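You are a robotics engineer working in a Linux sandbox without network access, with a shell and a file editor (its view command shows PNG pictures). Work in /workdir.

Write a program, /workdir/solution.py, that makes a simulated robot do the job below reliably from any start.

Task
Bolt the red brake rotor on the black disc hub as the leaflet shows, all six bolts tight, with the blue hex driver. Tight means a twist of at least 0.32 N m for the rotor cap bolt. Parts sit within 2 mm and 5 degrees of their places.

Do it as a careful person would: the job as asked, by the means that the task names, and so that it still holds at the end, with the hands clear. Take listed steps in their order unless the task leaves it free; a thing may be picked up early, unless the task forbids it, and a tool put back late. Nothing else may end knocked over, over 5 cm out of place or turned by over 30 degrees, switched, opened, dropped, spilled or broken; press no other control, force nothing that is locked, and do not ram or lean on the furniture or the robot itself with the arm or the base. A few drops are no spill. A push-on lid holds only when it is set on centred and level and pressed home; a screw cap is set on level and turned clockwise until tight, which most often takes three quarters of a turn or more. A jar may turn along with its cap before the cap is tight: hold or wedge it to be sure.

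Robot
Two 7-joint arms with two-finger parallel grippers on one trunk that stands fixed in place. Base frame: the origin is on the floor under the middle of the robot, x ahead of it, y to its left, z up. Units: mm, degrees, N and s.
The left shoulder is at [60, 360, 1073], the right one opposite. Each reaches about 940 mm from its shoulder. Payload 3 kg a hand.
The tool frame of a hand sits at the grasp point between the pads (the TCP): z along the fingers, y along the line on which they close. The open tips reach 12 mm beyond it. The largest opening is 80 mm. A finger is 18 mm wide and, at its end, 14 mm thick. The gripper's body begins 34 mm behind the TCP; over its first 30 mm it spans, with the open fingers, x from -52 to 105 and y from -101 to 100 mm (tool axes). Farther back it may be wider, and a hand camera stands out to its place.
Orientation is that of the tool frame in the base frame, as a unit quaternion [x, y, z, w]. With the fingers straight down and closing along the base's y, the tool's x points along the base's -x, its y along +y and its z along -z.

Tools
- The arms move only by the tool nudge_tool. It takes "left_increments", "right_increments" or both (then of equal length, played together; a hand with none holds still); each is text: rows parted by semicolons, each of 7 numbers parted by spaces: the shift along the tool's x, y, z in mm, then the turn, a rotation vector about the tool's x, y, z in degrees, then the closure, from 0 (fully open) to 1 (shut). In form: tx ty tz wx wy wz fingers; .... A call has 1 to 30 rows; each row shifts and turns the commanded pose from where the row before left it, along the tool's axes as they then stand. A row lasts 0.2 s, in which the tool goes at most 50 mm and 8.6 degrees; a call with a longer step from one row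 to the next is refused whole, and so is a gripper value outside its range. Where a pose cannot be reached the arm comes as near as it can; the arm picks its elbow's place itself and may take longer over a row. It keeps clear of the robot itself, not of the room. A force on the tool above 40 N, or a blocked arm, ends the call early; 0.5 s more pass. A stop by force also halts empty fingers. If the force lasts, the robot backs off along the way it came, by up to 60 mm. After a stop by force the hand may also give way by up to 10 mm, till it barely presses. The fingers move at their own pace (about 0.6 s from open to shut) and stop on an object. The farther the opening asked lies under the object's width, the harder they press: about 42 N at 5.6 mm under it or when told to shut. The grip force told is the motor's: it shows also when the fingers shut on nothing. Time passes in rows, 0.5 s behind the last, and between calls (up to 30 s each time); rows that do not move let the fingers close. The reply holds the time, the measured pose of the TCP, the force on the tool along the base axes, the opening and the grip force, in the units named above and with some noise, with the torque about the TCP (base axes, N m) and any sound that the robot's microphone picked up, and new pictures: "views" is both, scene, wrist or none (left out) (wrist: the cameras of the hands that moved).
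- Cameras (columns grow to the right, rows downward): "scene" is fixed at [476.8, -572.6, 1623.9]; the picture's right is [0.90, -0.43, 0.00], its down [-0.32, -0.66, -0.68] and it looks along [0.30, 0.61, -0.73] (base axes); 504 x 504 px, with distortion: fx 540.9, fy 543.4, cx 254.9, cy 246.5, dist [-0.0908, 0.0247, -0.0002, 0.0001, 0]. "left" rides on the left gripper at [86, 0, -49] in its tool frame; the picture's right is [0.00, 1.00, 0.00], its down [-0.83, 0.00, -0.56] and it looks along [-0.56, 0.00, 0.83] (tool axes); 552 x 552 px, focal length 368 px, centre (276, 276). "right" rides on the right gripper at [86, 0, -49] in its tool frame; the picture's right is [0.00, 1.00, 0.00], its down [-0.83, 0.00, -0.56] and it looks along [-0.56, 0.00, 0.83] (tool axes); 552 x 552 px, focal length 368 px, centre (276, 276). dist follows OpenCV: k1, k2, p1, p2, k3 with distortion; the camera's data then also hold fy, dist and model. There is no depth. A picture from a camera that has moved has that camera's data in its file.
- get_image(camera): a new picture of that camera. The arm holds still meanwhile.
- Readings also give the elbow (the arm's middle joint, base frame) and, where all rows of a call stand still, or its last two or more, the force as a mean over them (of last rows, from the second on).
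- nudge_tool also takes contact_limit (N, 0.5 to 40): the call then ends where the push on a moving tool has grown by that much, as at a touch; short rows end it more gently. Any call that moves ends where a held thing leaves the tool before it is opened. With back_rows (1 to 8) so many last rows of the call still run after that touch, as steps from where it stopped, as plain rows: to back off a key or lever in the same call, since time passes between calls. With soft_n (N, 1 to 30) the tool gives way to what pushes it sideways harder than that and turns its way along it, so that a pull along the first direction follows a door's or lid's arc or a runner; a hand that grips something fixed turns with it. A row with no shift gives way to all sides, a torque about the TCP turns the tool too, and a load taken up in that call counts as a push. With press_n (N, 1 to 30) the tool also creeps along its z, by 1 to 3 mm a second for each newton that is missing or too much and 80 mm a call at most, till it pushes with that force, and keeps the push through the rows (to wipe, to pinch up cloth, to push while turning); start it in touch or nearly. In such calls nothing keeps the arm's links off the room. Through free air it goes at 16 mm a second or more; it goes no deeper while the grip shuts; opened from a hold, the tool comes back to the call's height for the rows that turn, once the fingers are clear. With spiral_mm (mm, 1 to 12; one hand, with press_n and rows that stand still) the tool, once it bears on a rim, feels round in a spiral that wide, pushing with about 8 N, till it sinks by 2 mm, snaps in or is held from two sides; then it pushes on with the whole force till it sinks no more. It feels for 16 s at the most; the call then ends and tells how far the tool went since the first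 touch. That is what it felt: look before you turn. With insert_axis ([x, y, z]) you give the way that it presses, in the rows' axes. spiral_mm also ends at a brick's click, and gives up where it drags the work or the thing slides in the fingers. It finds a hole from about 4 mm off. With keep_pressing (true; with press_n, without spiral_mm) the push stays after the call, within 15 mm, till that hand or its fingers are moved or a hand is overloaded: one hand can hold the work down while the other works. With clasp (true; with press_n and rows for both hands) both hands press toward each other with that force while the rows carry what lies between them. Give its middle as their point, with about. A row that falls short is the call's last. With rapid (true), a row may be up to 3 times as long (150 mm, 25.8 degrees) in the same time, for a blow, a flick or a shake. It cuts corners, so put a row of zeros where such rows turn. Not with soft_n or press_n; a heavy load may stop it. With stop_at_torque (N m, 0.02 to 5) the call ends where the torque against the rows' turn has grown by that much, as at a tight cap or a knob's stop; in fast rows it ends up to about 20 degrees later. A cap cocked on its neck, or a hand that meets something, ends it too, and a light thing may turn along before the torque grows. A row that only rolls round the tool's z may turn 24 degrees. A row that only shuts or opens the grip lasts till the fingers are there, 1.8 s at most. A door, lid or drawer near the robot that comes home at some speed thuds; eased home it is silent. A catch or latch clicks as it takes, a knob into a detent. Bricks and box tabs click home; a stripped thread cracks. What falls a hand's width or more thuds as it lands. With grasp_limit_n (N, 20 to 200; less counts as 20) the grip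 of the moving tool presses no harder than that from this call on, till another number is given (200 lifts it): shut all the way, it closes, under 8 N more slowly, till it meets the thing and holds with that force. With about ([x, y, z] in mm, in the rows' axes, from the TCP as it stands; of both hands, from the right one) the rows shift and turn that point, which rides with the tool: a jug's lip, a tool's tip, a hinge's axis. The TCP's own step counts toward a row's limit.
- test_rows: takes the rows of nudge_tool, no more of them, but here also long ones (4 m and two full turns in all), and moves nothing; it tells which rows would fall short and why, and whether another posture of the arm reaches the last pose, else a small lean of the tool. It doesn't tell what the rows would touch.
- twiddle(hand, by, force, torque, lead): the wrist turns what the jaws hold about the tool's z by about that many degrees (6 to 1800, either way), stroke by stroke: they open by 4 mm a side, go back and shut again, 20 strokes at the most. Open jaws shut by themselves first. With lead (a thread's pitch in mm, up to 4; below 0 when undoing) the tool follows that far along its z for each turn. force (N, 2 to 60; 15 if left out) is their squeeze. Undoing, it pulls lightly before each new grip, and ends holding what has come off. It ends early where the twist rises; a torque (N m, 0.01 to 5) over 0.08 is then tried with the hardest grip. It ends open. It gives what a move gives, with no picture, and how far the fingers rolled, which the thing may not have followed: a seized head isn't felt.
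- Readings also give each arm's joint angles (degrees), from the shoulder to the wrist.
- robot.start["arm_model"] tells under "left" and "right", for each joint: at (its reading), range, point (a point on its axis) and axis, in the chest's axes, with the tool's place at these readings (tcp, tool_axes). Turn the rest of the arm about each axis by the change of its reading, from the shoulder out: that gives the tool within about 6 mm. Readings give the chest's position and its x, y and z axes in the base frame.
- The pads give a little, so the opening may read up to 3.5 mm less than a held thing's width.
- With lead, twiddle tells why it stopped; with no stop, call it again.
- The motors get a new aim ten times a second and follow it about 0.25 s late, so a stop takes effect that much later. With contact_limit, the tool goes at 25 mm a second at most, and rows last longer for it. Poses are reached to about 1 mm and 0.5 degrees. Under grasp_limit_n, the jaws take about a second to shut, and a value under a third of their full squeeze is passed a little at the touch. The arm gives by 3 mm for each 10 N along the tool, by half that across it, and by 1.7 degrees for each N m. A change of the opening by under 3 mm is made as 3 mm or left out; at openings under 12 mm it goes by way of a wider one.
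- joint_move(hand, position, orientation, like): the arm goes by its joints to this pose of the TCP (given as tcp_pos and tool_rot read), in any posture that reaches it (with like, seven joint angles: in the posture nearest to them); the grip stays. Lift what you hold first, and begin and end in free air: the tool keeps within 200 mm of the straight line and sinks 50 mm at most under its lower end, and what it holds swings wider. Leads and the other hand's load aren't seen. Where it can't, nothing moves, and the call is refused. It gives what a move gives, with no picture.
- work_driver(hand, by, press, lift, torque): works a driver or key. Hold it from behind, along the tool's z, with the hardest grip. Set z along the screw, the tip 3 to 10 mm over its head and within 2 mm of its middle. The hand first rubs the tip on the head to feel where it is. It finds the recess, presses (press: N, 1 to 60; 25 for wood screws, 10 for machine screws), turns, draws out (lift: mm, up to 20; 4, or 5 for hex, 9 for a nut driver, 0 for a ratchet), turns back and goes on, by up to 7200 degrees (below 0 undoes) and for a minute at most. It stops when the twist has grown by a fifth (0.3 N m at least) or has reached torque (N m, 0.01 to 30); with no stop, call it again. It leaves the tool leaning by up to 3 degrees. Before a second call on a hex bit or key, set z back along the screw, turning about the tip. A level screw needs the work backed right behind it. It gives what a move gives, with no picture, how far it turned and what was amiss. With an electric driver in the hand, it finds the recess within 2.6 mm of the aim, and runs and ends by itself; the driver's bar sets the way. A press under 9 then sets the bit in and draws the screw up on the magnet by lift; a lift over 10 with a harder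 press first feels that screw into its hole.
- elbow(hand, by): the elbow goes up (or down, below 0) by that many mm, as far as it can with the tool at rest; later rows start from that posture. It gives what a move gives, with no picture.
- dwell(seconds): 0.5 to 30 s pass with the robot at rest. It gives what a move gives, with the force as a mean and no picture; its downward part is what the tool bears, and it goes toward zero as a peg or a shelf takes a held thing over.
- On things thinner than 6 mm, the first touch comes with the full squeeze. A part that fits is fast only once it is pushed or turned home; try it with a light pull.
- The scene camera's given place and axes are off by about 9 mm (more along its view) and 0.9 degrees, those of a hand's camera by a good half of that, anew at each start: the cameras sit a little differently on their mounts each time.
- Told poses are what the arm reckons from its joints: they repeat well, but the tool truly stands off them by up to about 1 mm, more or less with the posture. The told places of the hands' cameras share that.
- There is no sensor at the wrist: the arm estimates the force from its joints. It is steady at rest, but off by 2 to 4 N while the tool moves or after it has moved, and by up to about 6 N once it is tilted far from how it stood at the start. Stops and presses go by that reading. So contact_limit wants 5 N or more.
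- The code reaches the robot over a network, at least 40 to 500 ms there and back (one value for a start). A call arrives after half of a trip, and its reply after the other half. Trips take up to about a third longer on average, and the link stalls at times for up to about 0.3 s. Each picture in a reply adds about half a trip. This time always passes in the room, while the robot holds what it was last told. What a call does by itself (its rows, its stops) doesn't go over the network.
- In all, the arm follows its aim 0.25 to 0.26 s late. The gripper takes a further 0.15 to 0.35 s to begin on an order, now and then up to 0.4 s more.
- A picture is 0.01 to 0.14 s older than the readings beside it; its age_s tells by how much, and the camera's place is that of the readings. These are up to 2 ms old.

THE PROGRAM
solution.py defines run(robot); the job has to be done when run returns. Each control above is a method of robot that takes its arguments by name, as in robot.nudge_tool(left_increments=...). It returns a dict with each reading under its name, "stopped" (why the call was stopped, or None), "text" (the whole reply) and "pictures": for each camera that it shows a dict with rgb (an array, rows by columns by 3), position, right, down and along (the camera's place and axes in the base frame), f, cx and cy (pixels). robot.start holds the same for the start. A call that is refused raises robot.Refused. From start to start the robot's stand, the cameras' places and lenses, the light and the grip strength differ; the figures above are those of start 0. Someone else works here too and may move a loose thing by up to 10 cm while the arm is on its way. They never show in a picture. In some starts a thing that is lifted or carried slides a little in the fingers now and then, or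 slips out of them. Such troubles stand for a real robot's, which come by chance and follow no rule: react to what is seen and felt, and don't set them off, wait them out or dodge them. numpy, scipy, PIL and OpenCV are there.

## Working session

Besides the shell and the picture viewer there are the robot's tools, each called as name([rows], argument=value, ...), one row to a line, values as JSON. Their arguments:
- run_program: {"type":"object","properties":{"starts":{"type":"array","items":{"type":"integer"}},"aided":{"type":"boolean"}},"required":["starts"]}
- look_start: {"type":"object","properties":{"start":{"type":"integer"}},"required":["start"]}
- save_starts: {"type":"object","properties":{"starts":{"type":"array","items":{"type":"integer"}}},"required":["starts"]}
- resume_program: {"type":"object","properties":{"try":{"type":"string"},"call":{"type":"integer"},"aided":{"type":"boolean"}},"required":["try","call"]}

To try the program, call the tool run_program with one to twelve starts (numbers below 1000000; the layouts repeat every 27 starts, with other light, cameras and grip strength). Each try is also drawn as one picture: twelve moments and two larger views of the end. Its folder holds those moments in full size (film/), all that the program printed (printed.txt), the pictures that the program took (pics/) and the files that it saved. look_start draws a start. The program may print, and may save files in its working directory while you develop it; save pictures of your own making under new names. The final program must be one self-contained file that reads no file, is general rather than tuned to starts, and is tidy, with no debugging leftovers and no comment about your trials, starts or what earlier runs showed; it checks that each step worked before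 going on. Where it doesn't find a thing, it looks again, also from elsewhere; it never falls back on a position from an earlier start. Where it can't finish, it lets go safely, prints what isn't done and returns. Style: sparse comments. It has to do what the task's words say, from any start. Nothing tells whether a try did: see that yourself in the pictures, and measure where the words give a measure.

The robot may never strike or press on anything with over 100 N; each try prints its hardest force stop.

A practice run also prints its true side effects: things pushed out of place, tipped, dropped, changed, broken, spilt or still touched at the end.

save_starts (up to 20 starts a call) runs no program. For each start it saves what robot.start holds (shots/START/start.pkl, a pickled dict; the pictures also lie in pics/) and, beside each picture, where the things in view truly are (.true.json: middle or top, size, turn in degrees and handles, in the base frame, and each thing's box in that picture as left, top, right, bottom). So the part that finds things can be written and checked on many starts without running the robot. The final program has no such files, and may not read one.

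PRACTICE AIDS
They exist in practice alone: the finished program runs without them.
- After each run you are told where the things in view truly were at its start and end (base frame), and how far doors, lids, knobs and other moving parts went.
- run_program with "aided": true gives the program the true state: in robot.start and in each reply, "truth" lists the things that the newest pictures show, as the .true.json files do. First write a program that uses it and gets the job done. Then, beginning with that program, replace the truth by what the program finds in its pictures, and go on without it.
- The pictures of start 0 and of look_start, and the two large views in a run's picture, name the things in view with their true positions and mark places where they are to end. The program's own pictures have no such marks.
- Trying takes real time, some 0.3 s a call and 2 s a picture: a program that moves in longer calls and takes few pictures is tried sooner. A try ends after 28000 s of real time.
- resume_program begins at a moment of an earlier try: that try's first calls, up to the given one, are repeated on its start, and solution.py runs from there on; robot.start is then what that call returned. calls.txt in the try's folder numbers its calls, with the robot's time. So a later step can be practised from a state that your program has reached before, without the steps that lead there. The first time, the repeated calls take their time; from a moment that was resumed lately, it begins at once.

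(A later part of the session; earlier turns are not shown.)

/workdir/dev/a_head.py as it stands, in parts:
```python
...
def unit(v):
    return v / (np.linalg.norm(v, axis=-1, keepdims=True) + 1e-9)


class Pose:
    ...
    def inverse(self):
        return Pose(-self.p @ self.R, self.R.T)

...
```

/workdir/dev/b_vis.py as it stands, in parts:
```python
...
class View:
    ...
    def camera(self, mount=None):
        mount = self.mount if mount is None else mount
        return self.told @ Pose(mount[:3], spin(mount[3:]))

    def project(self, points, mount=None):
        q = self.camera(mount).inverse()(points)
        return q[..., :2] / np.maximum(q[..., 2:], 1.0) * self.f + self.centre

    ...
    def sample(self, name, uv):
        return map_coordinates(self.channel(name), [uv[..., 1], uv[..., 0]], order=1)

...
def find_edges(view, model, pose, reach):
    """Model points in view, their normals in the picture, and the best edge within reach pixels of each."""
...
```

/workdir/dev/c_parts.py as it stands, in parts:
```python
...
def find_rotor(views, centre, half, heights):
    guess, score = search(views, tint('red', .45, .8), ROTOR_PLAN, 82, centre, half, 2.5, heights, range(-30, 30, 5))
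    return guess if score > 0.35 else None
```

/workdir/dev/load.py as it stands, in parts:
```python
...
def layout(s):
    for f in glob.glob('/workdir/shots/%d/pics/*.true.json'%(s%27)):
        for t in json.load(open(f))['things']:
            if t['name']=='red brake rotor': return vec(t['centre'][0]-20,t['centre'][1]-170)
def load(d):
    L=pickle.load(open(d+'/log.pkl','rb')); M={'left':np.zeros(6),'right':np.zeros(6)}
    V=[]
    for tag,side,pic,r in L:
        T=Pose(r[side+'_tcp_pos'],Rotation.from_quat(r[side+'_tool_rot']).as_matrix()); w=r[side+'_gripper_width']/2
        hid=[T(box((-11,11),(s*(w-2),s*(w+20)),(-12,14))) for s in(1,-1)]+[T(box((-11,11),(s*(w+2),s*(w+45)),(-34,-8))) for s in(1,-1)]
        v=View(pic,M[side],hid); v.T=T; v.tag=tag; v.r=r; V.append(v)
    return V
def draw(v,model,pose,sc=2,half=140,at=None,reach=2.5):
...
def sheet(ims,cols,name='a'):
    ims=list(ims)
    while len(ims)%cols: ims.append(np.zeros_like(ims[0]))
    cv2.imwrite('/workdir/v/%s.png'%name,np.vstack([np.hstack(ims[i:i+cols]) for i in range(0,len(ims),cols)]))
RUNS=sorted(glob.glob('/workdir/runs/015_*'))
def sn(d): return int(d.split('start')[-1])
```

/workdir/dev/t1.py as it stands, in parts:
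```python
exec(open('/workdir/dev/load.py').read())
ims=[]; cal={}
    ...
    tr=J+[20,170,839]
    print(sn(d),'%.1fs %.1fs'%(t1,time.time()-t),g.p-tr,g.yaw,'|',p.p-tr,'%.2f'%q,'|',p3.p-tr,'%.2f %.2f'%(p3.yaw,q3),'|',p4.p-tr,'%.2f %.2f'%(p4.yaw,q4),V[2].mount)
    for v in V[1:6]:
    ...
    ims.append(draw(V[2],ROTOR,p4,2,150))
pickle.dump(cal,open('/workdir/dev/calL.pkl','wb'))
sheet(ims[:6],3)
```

View /workdir/v/b.png

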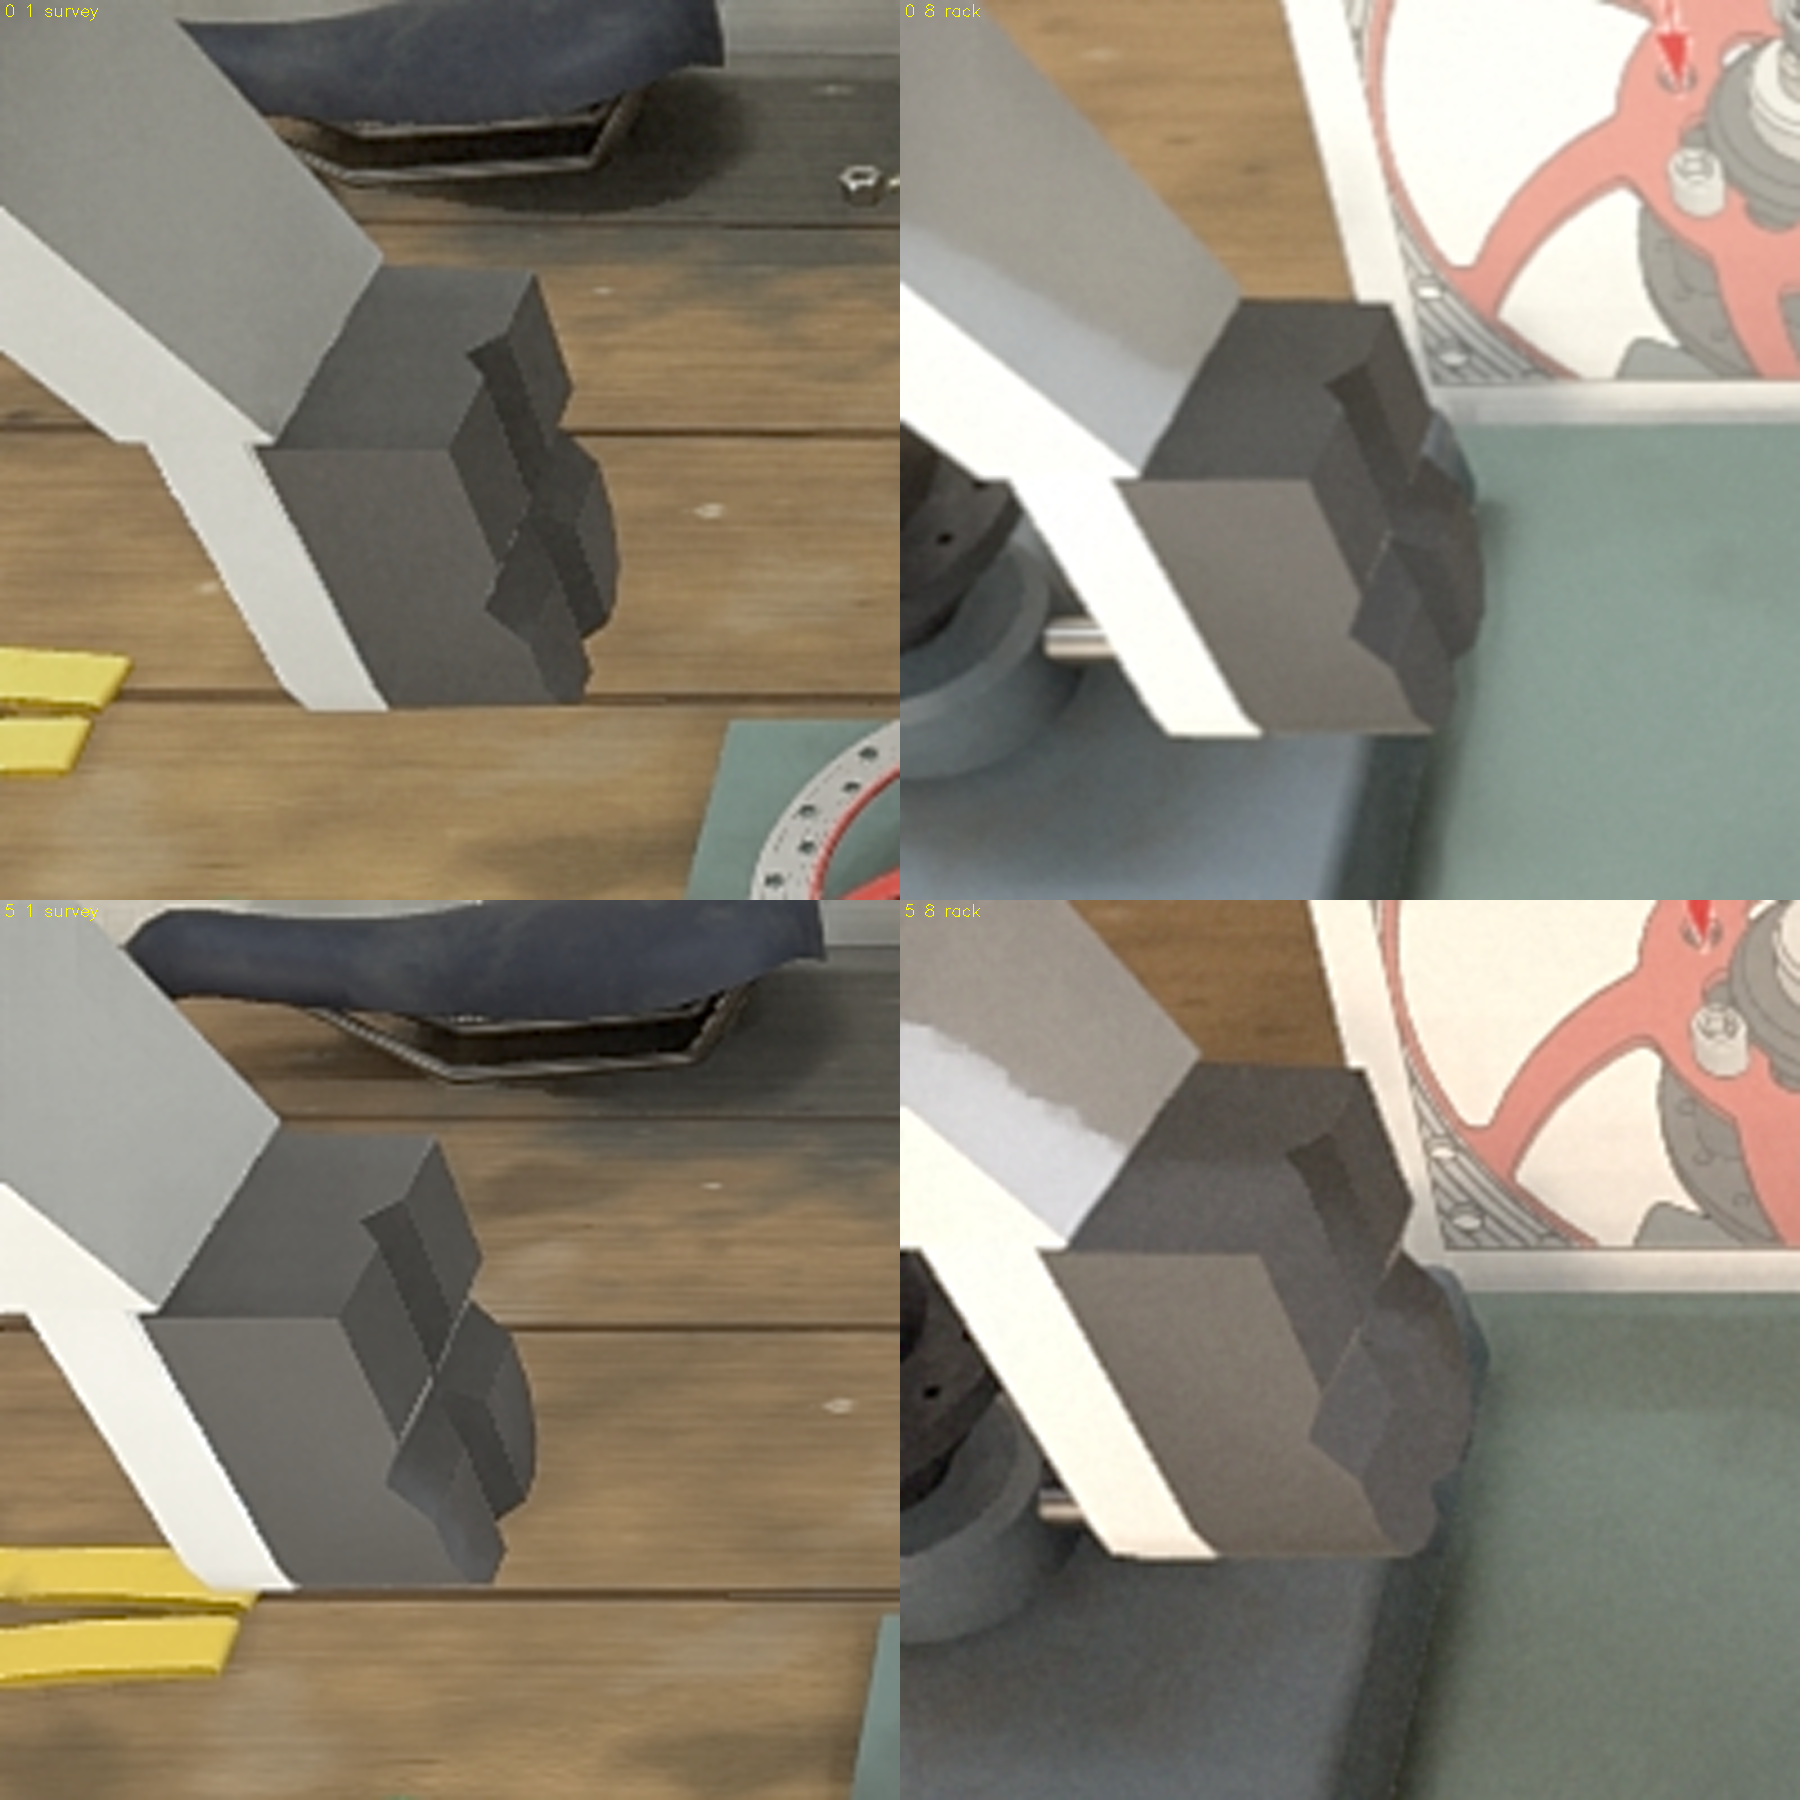

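View /workdir/v/a.png

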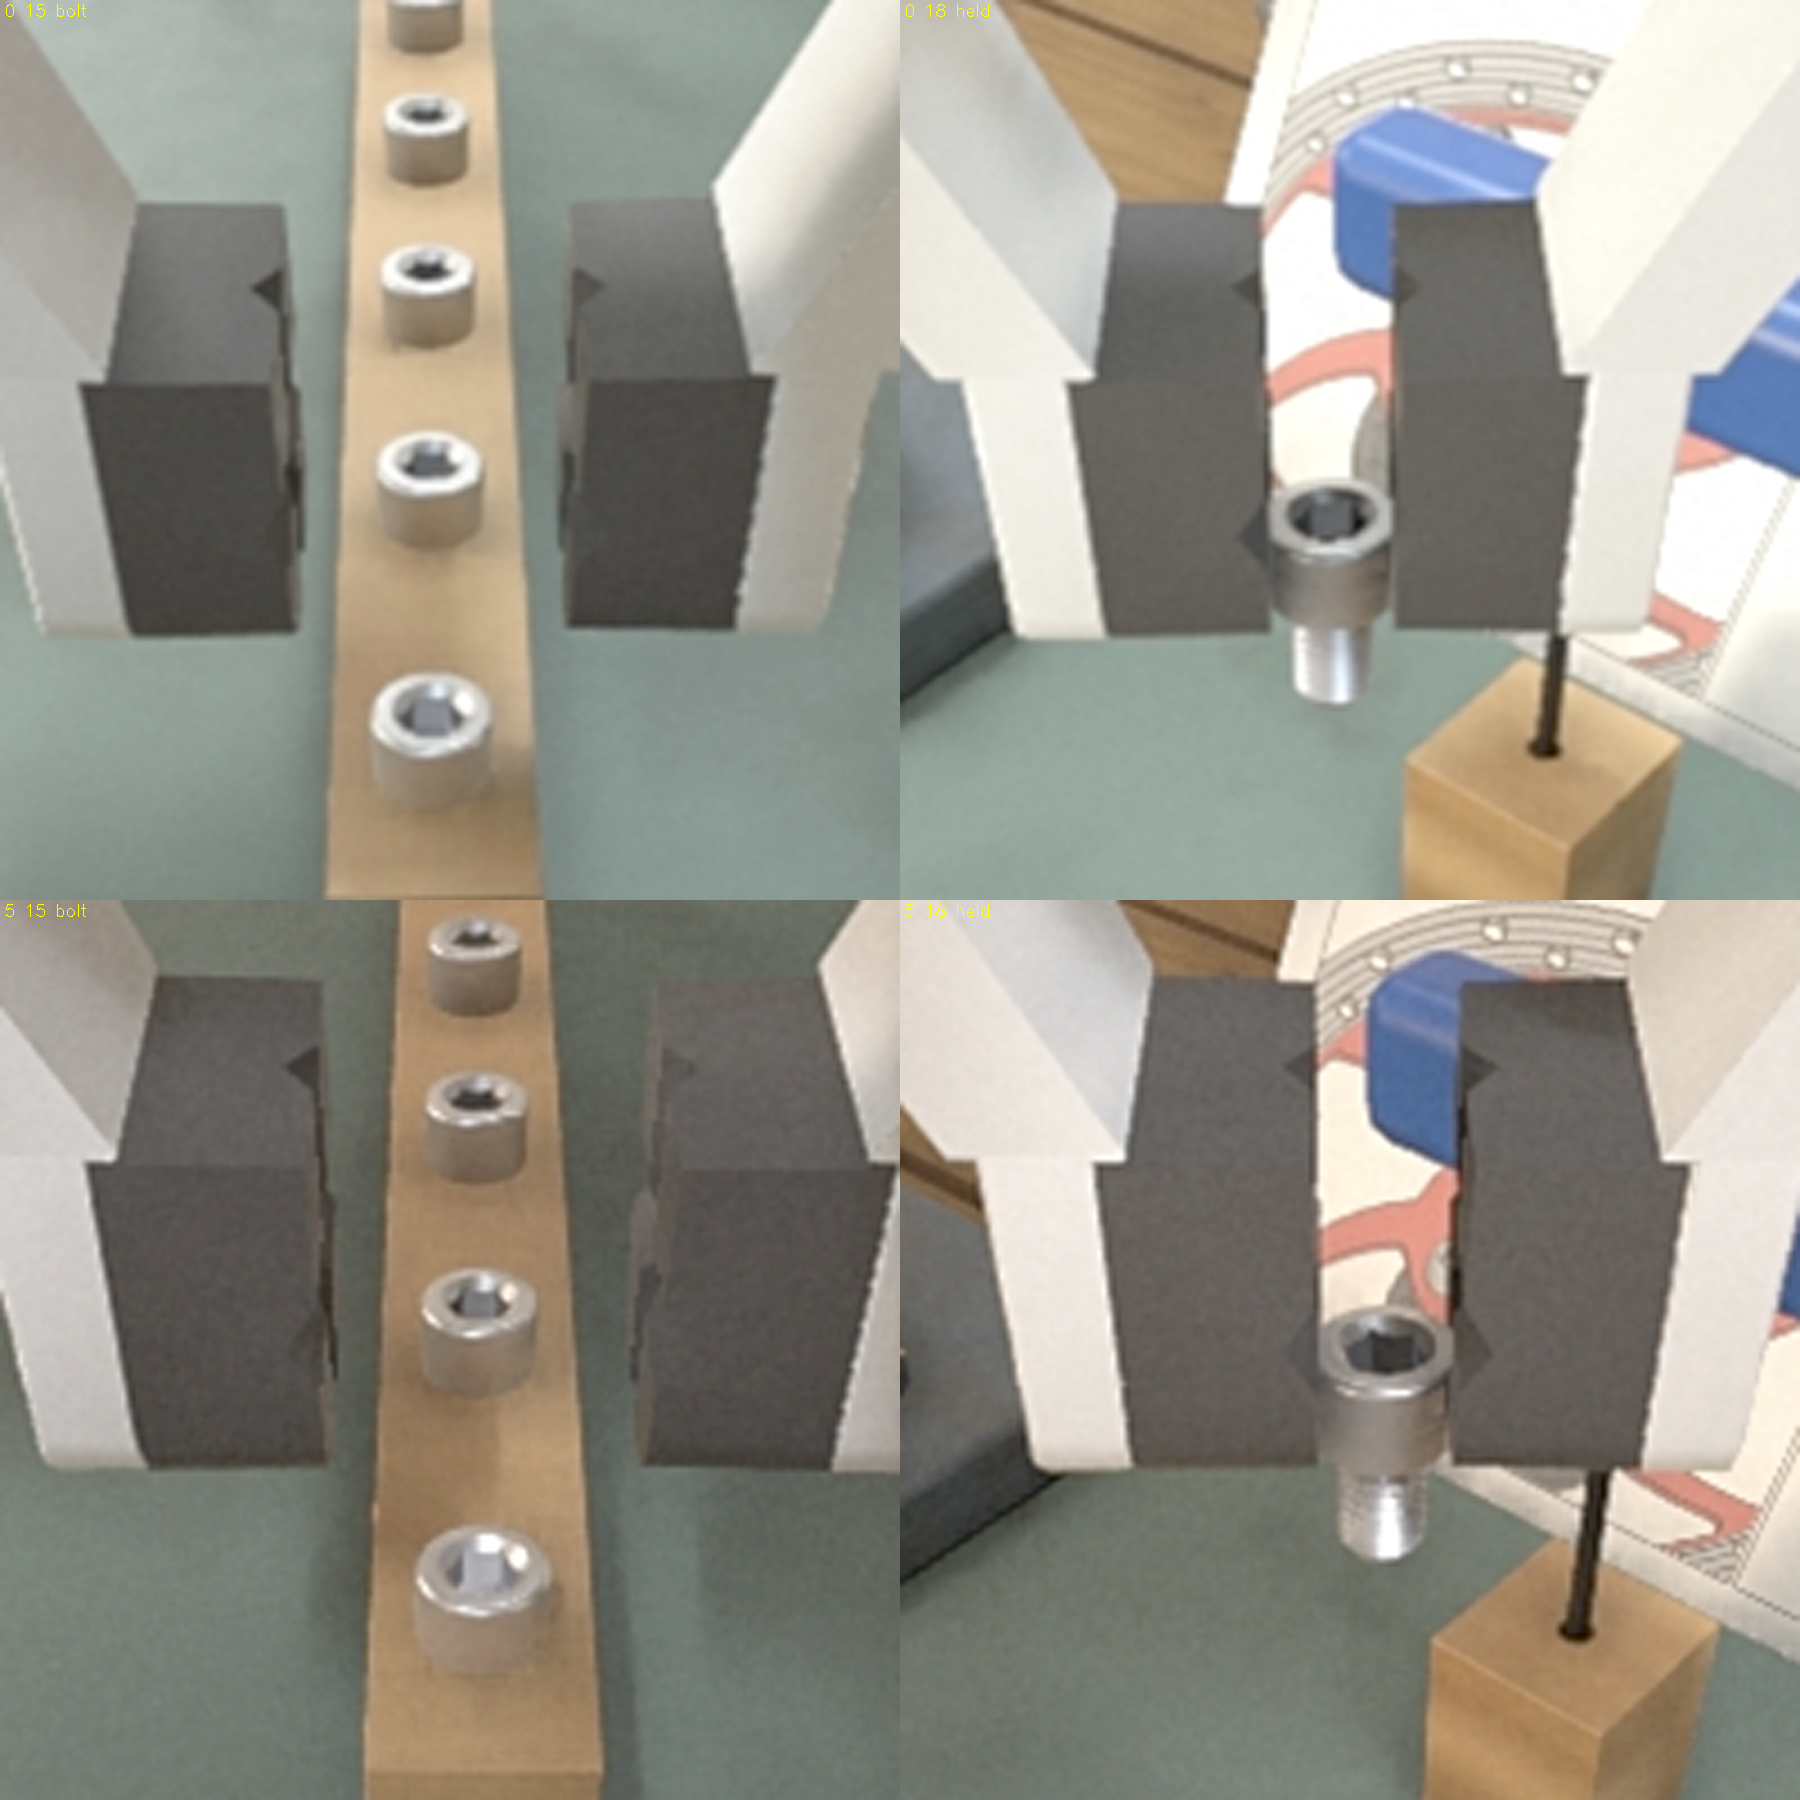

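```bash
cd /workdir; cat > dev/t2.py <<'EOF'
exec(open('/workdir/dev/load.py').read())
class Line:
    def __init__(self,a,b,channel,n=10):
        self.points=np.linspace(a,b,n); self.channel=channel; self.t=np.subtract(b,a)
    def samples(self,camera): return self.points, unit(np.cross(self.points-camera.p,self.t))
def fingers(w,b=9.3,c=-6,d=8,e=12,f=-9,g=-6):
    out=[]
    for s in (1,-1):
        for p,q in [((9,b,-4.5),(9,b,10)),((-7.5,d,c),(7.5,d,c)),((9,8,e),(9,1,e)),((f,1,g),(f,6.5,g))]:
            p,q=[vec(k[0],s*(w/2+k[1]),k[2]) for k in (p,q)]
            out.append(Line(p,q,'dark') if s<0 else Line(q,p,'dark'))
    return out
ims=[];D=[]
for d in RUNS:
    V=load(d); J=layout(sn(d)); tr=J+[20,170,839]
    p,q=fit(ROTOR,[V[2]],find_rotor([V[2]],tr,30,[830,840,850]))
    p3,q3=fit(ROTOR,V[2:4],p,reaches=(12,8,5,3,2),calibrate=True)
    p4,q4=fit(ROTOR,V[2:6],p3,reaches=(8,5,3,2),calibrate=True)
    p4,q4=fit(ROTOR,V[1:6],p4,reaches=(8,5,3,2),calibrate=True)
    print(sn(d),p4.p-tr,'%.2f %.2f'%(p4.yaw,q4),V[2].mount)
    v=V[2]; v.cache['free'][:]=1
    ims.append(draw(v,fingers(80),v.T,3,80,at=v.T([0,45,3]),reach=8))
    ims.append(draw(v,fingers(80),v.T,3,80,at=v.T([0,-45,3]),reach=8))
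    e=find_edges(v,fingers(80),v.T,8); miss=np.sum((v.project(v.T(e[:,:3]))-e[:,5:7])*e[:,3:5],1)
    print('     ',np.median(miss.reshape(8,10),1)); D.append(np.median(miss.reshape(8,10),1))
print(np.mean(D,0),np.std(D,0))
sheet(ims[:8],4)
EOF
python3 dev/t2.py
```

```text
0 [-0.45  1.16 -1.67] -10.20 0.87 [ 3.58  0.43  0.56  0.1  -0.74 -0.19]
      [ 2.88 -3.31  3.77  3.03  0.68  3.41  4.38  4.95]
10 [ 0.17  0.64 -0.96] -9.97 0.88 [ 4.01 -5.57  1.88  0.28 -0.68 -0.24]
      [ 1.75 -2.39 -2.74 -3.46 -4.54  3.62 -1.94  1.31]
13 [-0.65 -1.23  0.22] -10.03 0.93 [ 4.26 -1.96  9.14 -0.34  0.13 -0.01]Traceback (most recent call last):
  File "/workdir/dev/t2.py", line 25, in <module>
    print('     ',np.median(miss.reshape(8,10),1)); D.append(np.median(miss.reshape(8,10),1))
                            ~~~~~~~~~~~~^^^^^^
ValueError: cannot reshape array of size 77 into shape (8,10)
```

View /workdir/v/a.png

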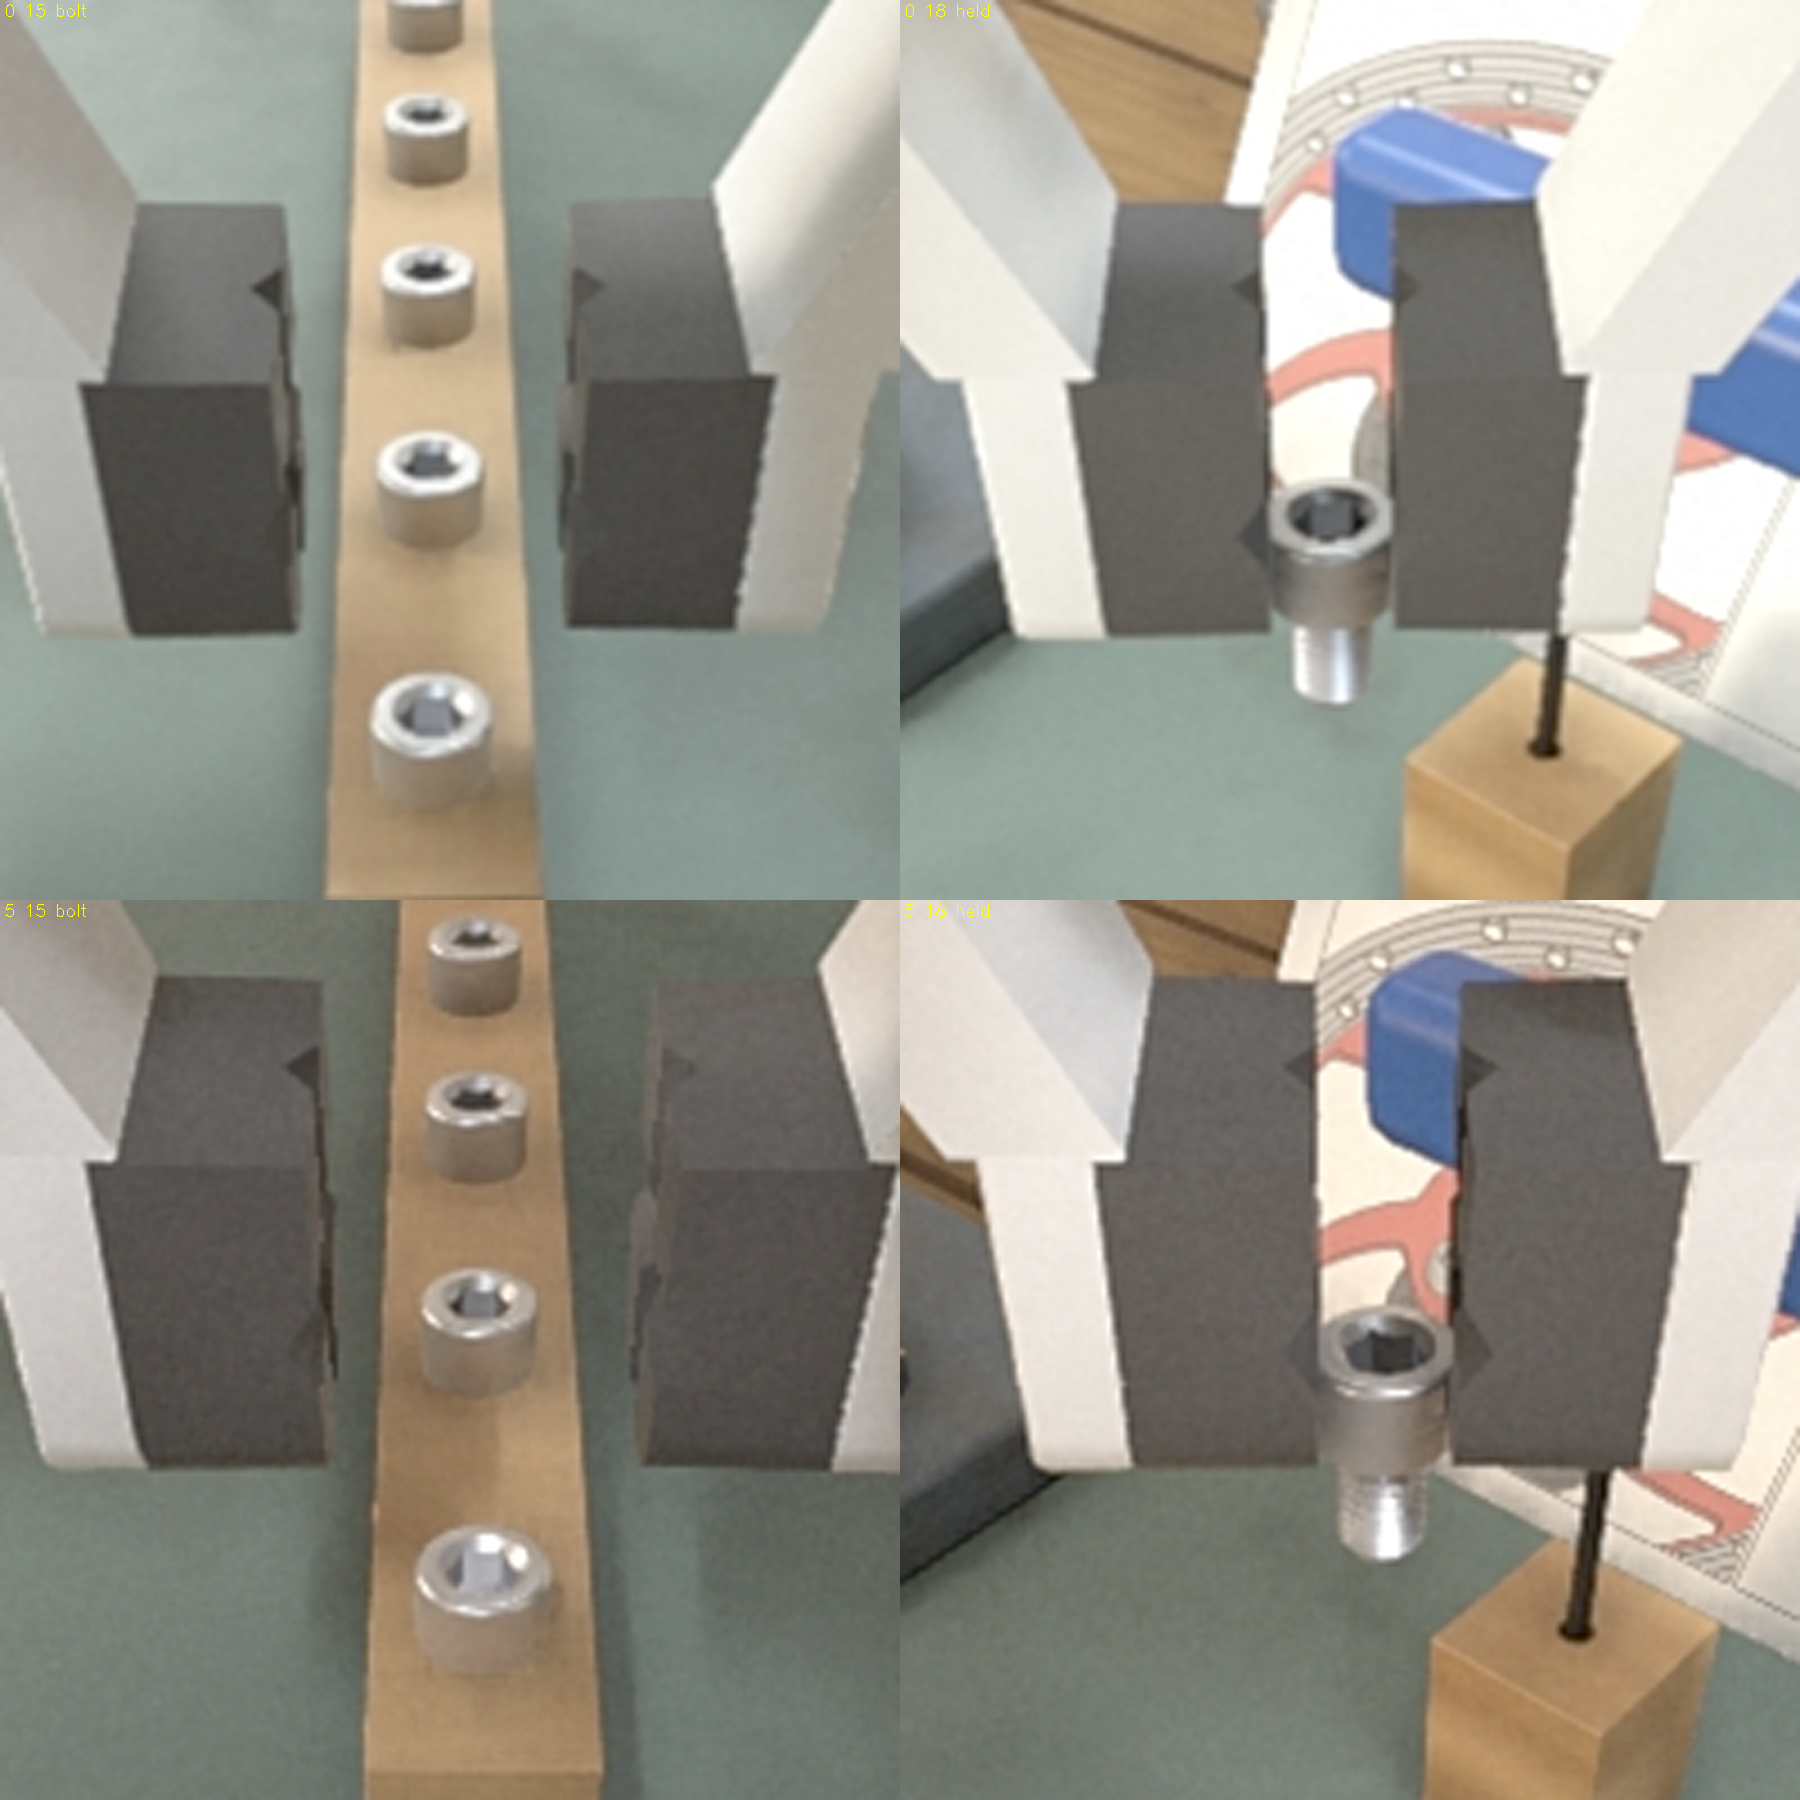

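```bash
cd /workdir; cat > dev/t2.py <<'EOF'
exec(open('/workdir/dev/load.py').read())
class Line:
    def __init__(self,a,b,out,channel,n=10):
        self.points=np.linspace(a,b,n); self.channel=channel; self.t=np.subtract(b,a); self.out=out
    def samples(self,camera):
        n=unit(np.cross(self.points-camera.p,self.t)); return self.points, n*np.sign(n@self.out)[:,None]
def fingers(w,b=9.3,c=-6,d=8,e=12,f=-9,g=-6):
    out=[]
    for s in (1,-1):
        for p,q,o in [((9,b,-4.5),(9,b,10),(0,s,0)),((-7.5,d,c),(7.5,d,c),(0,s,0)),((9,8,e),(9,1,e),(0,0,1)),((f,1,g),(f,6.5,g),(-1,0,0))]:
            p,q=[vec(k[0],s*(w/2+k[1]),k[2]) for k in (p,q)]
            out.append(Line(p,q,o,'dark'))
    return out
ims=[];D=[];cal={}
for d in RUNS:
    V=load(d); J=layout(sn(d)); tr=J+[20,170,839]
    p,q=fit(ROTOR,[V[2]],find_rotor([V[2]],tr,30,[830,840,850]))
    p3,q3=fit(ROTOR,V[2:4],p,reaches=(12,8,5,3,2),calibrate=True)
    p4,q4=fit(ROTOR,V[2:6],p3,reaches=(8,5,3,2),calibrate=True)
    p4,q4=fit(ROTOR,V[1:6],p4,reaches=(8,5,3,2),calibrate=True)
    print(sn(d),p4.p-tr,'%.2f %.2f'%(p4.yaw,q4),V[2].mount); cal[sn(d)]=V[2].mount.copy()
    v=V[2]; v.cache['free'][:]=1
    ims.append(draw(v,fingers(80),v.T,3,80,at=v.T([0,45,3]),reach=8))
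    ims.append(draw(v,fingers(80),v.T,3,80,at=v.T([0,-45,3]),reach=8))
    row=[]
    for l in fingers(80):
        e=find_edges(v,[l],v.T,8); miss=np.sum((v.project(v.T(e[:,:3]))-e[:,5:7])*e[:,3:5],1); row.append(np.median(miss))
    print('     ',np.array(row)); D.append(row)
print(np.median(D,0),np.std(D,0))
pickle.dump(cal,open('/workdir/dev/calL.pkl','wb'))
sheet(ims[:8],4)
EOF
python3 dev/t2.py
```

```text
0 [-0.45  1.16 -1.67] -10.20 0.87 [ 3.58  0.43  0.56  0.1  -0.74 -0.19]
      [-6.63  3.14  0.27 -5.92  2.29  0.88  0.56  6.52]
10 [ 0.17  0.64 -0.96] -9.97 0.88 [ 4.01 -5.57  1.88  0.28 -0.68 -0.24]
      [-4.84  5.47  0.24  6.15  3.94  1.15  0.69  4.03]
13 [-0.65 -1.23  0.22] -10.03 0.93 [ 4.26 -1.96  9.14 -0.34  0.13 -0.01]
      [ 0.17  3.27  2.19 -1.44 -4.3   4.86  2.77  0.5 ]
2 [0.56 0.01 1.12] -9.99 0.88 [ 0.84  1.88 -9.34  0.33 -0.39  0.6 ]
      [ 2.68  3.5   7.53  2.68 -1.52 -0.97  7.83  2.89]
3 [-0.51  0.8  -0.66] -9.89 0.93 [ 2.98 -0.73  6.54 -0.43 -0.19  0.6 ]
      [-3.43  4.23  2.38  1.34  0.29  3.63  2.85  0.95]
4 [-0.4  -0.96 -0.59] -10.03 0.94 [-1.63 -2.01 -2.71 -0.02 -0.31  0.7 ]
      [ 0.9   3.62  5.55 -3.71 -1.52  1.4   0.74  5.22]
5 [ 0.84 -1.08 -0.67] -10.00 0.92 [-1.39  0.64  1.77  0.27 -0.59  0.23]
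      [4.03 1.31 5.08 0.26 0.04 4.58 3.4  7.47]
7 [-0.97 -0.34 -1.92] -9.61 0.89 [-3.46 -1.38  6.35 -0.03  0.1  -0.58]
      [-2.99  7.1   0.34  1.3  -4.51  5.2  -5.69  4.58]
[-1.41  3.56  2.29  0.78 -0.74  2.52  1.76  4.3 ] [3.53 1.61 2.61 3.52 2.76 2.12 3.55 2.32]
```

View /workdir/v/a.png

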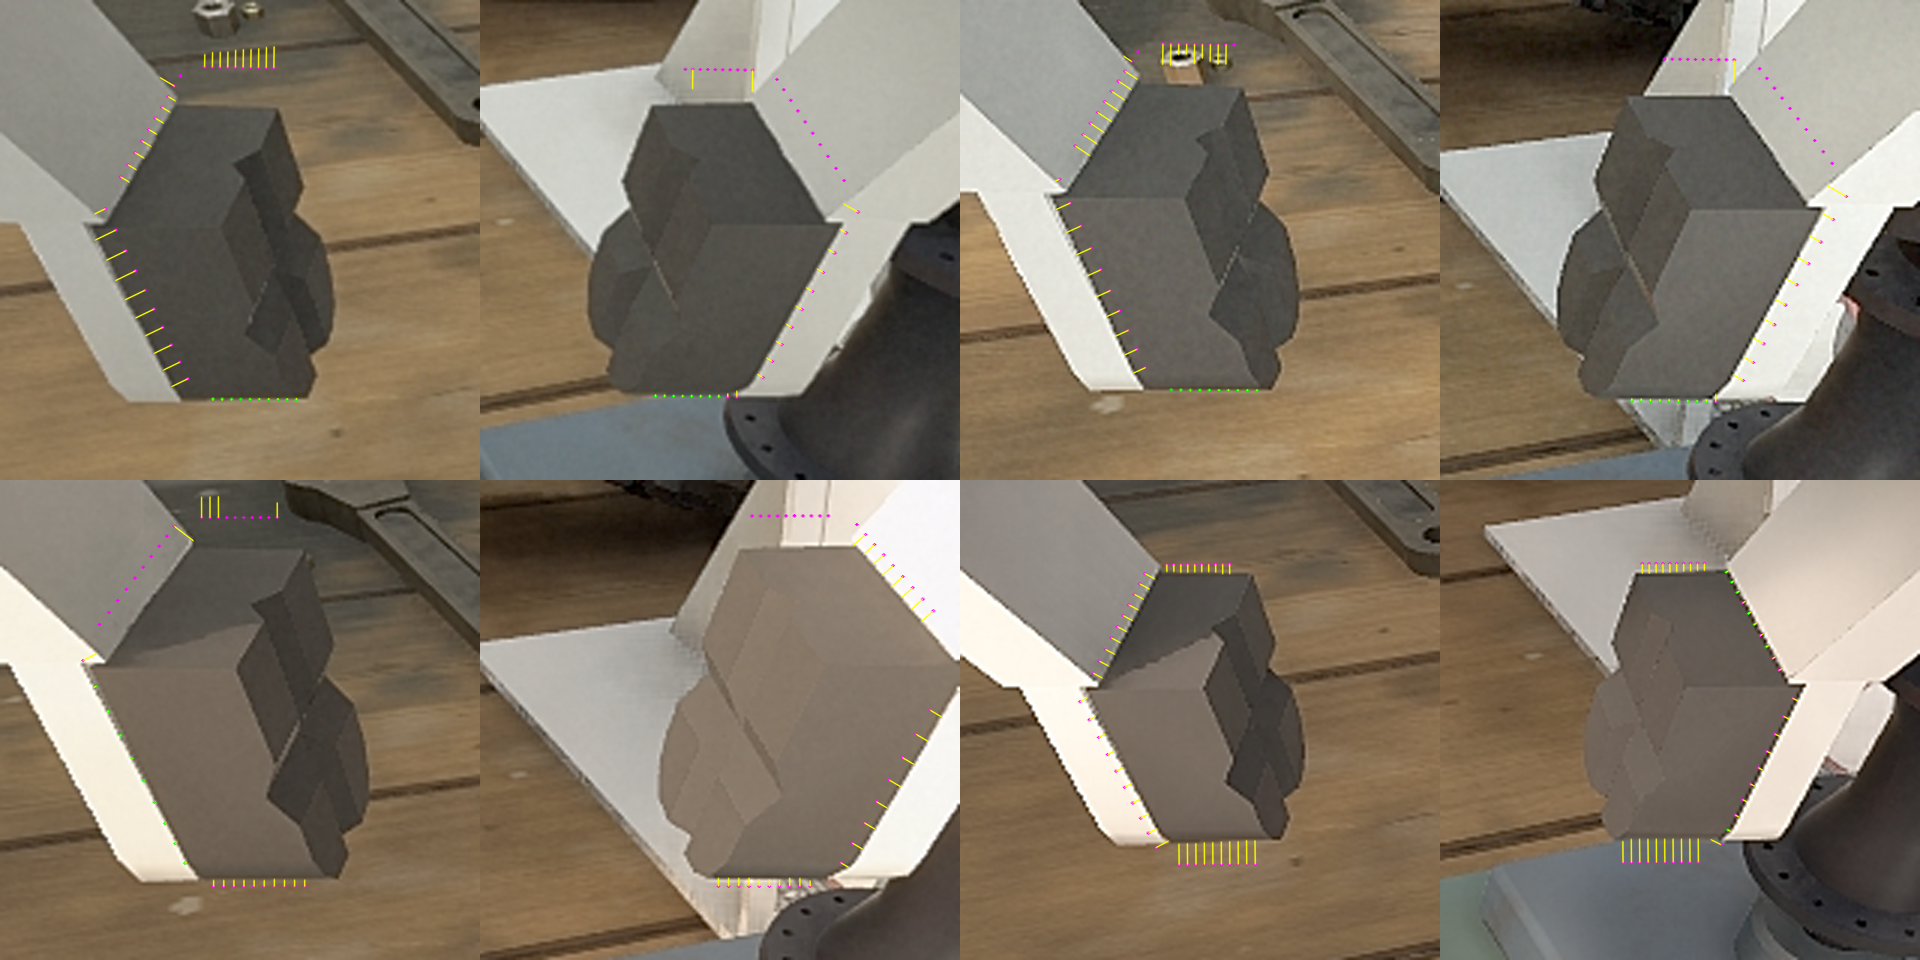

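```bash
cd /workdir; cat > dev/t3.py <<'EOF'
exec(open('/workdir/dev/load.py').read())
class Line:
    def __init__(self,a,b,out,channel,n=10):
        self.points=np.linspace(a,b,n); self.channel=channel; self.t=np.subtract(b,a); self.out=out
    def samples(self,camera):
        n=unit(np.cross(self.points-camera.p,self.t)); return self.points, n*np.sign(n@self.out)[:,None]
def segs(w,G):
    b0,b1,c,d0,d1,e,g=G
    for s in (1,-1):
        for p,q,o in [((8.7,b0,-3),(8.7,b1,9.5),(0,s,0)),((-7.5,d0,c),(7.5,d1,c),(0,s,0)),((8.7,7.5,e),(8.7,1.5,e),(0,0,1)),((-8.7,1.5,g),(-8.7,6.5,g),(-1,0,0))]:
            p,q=[vec(k[0],s*(w/2+k[1]),k[2]) for k in (p,q)]
            yield p,q,o
def fingers(w,G): return [Line(p,q,o,'dark') for p,q,o in segs(w,G)]
G=np.array([9.5,9.5,-4.8,8,8,11.7,-4.6])
cal=pickle.load(open('/workdir/dev/calL.pkl','rb'))
def coarse(v,w):
    cam=v.T.inverse()@v.camera()
    P,N=map(np.vstack,zip(*(l.samples(cam) for l in fingers(w,G))))
    n=unit((N@cam.R)[:,:2]); q=cam.inverse()(P); a=np.arange(-15,15.1,1.)
    S=box(a,a,a); qq=q[None]-S[:,None]; uv=qq[...,:2]/qq[...,2:]*v.f+v.centre
    sc=np.clip(v.sample('log',uv+3*n)-v.sample('log',uv-3*n),-.2,.6).mean(1)
    v.mount[:3]+=S[sc.argmax()]; return sc.max()
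cams=[]
for d in RUNS:
    V=load(d)
    V[1].mount[3:]=cal[sn(d)][3:]
    print(sn(d),coarse(V[1],80),V[1].mount,cal[sn(d)],coarse(V[0],80),V[0].mount)
    cams.append(([(V[i],80) for i in (1,2,3,4)],cal[sn(d)]))
    cams.append(([(V[i],80) for i in (0,9,10)]+[(V[i],V[i].r['right_gripper_width']) for i in (15,20)],None))
for reach in (6,4,2.5,2):
    obs=[]
    for k,(vs,_) in enumerate(cams):
        for v,w in vs:
            v.cache['free'][:]=1
            for j,l in enumerate(fingers(w,G)):
                e=find_edges(v,[l],v.T,reach); e=e[e[:,7]>.5]
                if len(e)>4: obs.append((k,v,w,j,e))
    def res(x,split=False):
        g=x[:7]; m=x[7:].reshape(-1,6); r=[]; S={}
        for k,v,w,j,e in obs:
            if w not in S: S[w]=list(segs(w,g))
            p,q,o=S[w][j]; a,b=v.project(v.T(np.array([p,q])),m[k]); t=unit(b-a); n=np.array([-t[1],t[0]]); n*=np.sign(n@e[0,3:5])
            rr=(a-e[:,5:7])@n; r.append(np.array([np.median(rr[:len(rr)//2]),np.median(rr[len(rr)//2:])]))
        if split: return np.array(r)
        for k,(vs,c) in enumerate(cams):
            r.append((m[k]-c)/[1,1,1,.1,.1,.1]*.5 if c is not None else m[k]/[5,5,5,.5,.5,.5]*.5)
        return np.concatenate(r)
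    x0=np.r_[G,np.concatenate([vs[0][0].mount for vs,_ in cams])]
    sp=np.zeros((len(obs)*2+len(cams)*6,len(x0)),bool); sp[:len(obs)*2,:7]=1
    for i,o in enumerate(obs): sp[2*i:2*i+2,7+6*o[0]:13+6*o[0]]=1
    sp[len(obs)*2:,7:]=np.eye(len(cams)*6)
    x=least_squares(res,x0,loss='cauchy',f_scale=reach/4,jac_sparsity=sp,max_nfev=25,x_scale='jac').x
    G=x[:7]
    for k,(vs,_) in enumerate(cams): vs[0][0].mount[:]=x[7+6*k:13+6*k]
    r=res(x,True); print(reach,G,np.median(abs(r)))
J=np.array([o[3] for o in obs]); W=np.array([o[2] for o in obs])
for j in range(8): print(j,np.median(r[(J==j)&(W>70)],0),np.median(abs(r[J==j]),0),np.median(r[(J==j)&(W<70)],0))
for vs,c in cams: print(vs[0][0].mount, None if c is None else vs[0][0].mount-c)
EOF
time python3 dev/t3.py
```

```text
0 0.4543117 [ 2.    1.    0.    0.1  -0.74 -0.19] [ 3.58  0.43  0.56  0.1  -0.74 -0.19] 0.43381256 [ 0.  1. -1.  0.  0.  0.]
10 0.31518108 [-2.   -9.   -6.    0.28 -0.68 -0.24] [ 4.01 -5.57  1.88  0.28 -0.68 -0.24] 0.37183538 [ 2. -5.  5.  0.  0.  0.]
13 0.3539072 [ 5.   -3.   10.   -0.34  0.13 -0.01] [ 4.26 -1.96  9.14 -0.34  0.13 -0.01] 0.46244058 [0. 1. 1. 0. 0. 0.]
2 0.33015862 [ 1.    0.   -8.    0.33 -0.39  0.6 ] [ 0.84  1.88 -9.34  0.33 -0.39  0.6 ] 0.48677486 [  0.  -5. -10.   0.   0.   0.]
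3 0.3448308 [ 8.   -5.   -2.   -0.43 -0.19  0.6 ] [ 2.98 -0.73  6.54 -0.43 -0.19  0.6 ] 0.48488444 [-6.  2.  4.  0.  0.  0.]
4 0.2538156 [-1.   -2.   -2.   -0.02 -0.31  0.7 ] [-1.63 -2.01 -2.71 -0.02 -0.31  0.7 ] 0.33370456 [-1. -3.  8.  0.  0.  0.]
5 0.31040066 [-1.    0.    1.    0.27 -0.59  0.23] [-1.39  0.64  1.77  0.27 -0.59  0.23] 0.4459545 [ 1. -1.  8.  0.  0.  0.]
7 0.3375613 [ 1.   -4.   -2.   -0.03  0.1  -0.58] [-3.46 -1.38  6.35 -0.03  0.1  -0.58] 0.502873 [  5.  -3. -14.   0.   0.   0.]
6 [ 9.63  9.57 -4.73  8.12  8.15 11.29 -4.37] 1.082220126749348
4 [ 9.59  9.57 -4.73  8.17  8.16 11.21 -4.31] 0.7774924815097419
2.5 [ 9.61  9.51 -4.75  8.17  8.13 11.18 -4.28] 0.5269358762455165
2 [ 9.6   9.54 -4.76  8.14  8.12 11.17 -4.27] 0.4273392689983557
0 [-0.    0.03] [0.48 0.5 ] [ 0.03 -0.14]
1 [0.08 0.12] [0.34 0.35] [-0.05  0.04]
2 [-0.04 -0.01] [0.25 0.46] [-0.11 -0.04]
3 [ 0.24 -0.03] [0.42 0.36] [-0.42 -0.69]
4 [-0.08 -0.04] [0.44 0.44] [0.11 0.1 ]
5 [-0.04 -0.08] [0.34 0.41] [0.07 0.01]
6 [ 0.05 -0.03] [0.51 0.54] [-0.21  0.33]
7 [ 0.1  -0.09] [0.34 0.52] [0.27 0.3 ]
[ 2.2   0.97  0.36  0.08 -0.71 -0.19] [-1.37  0.54 -0.2  -0.02  0.02  0.  ]
[-0.54  0.73 -1.37  0.02  0.14  1.  ] None
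[-1.52 -9.98 -6.83  0.31 -0.64  0.21] [-5.53 -4.41 -8.72  0.04  0.04  0.45]
[ 1.42 -5.51  4.4   0.06  0.05 -0.33] None
[ 4.8  -2.82  9.88 -0.35  0.15  0.04] [ 0.54 -0.85  0.73 -0.01  0.03  0.05]
[-0.26  1.74  1.15 -0.23  0.18  0.42] None
[ 0.91  0.02 -8.58  0.33 -0.4   0.59] [ 0.07 -1.86  0.76 -0.   -0.01 -0.01]
[  1.02  -5.21 -10.15   0.06   0.02   0.37] None
[ 7.59 -4.86 -0.63 -0.42 -0.39 -0.16] [ 4.61 -4.13 -7.17  0.01 -0.2  -0.76]
[-6.67  1.61  5.03  0.18  0.07  0.19] None
[-1.38 -1.93 -2.18 -0.03 -0.35  0.17] [ 0.25  0.09  0.53 -0.01 -0.04 -0.53]
[-0.63 -2.01  8.51 -0.18  0.07  0.06] None
[-0.87  0.02  1.02  0.26 -0.56  0.26] [ 0.52 -0.62 -0.76 -0.01  0.03  0.03]
[ 1.72 -0.68  8.17 -0.13  0.07 -0.15] None
[ 0.72 -4.12 -1.32  0.01  0.03 -1.79] [ 4.18 -2.75 -7.66  0.05 -0.08 -1.21]
[  3.34  -3.   -13.53  -0.05   0.15  -0.05] None
real	0m43.077s
user	0m38.207s
sys	0m0.881s
```

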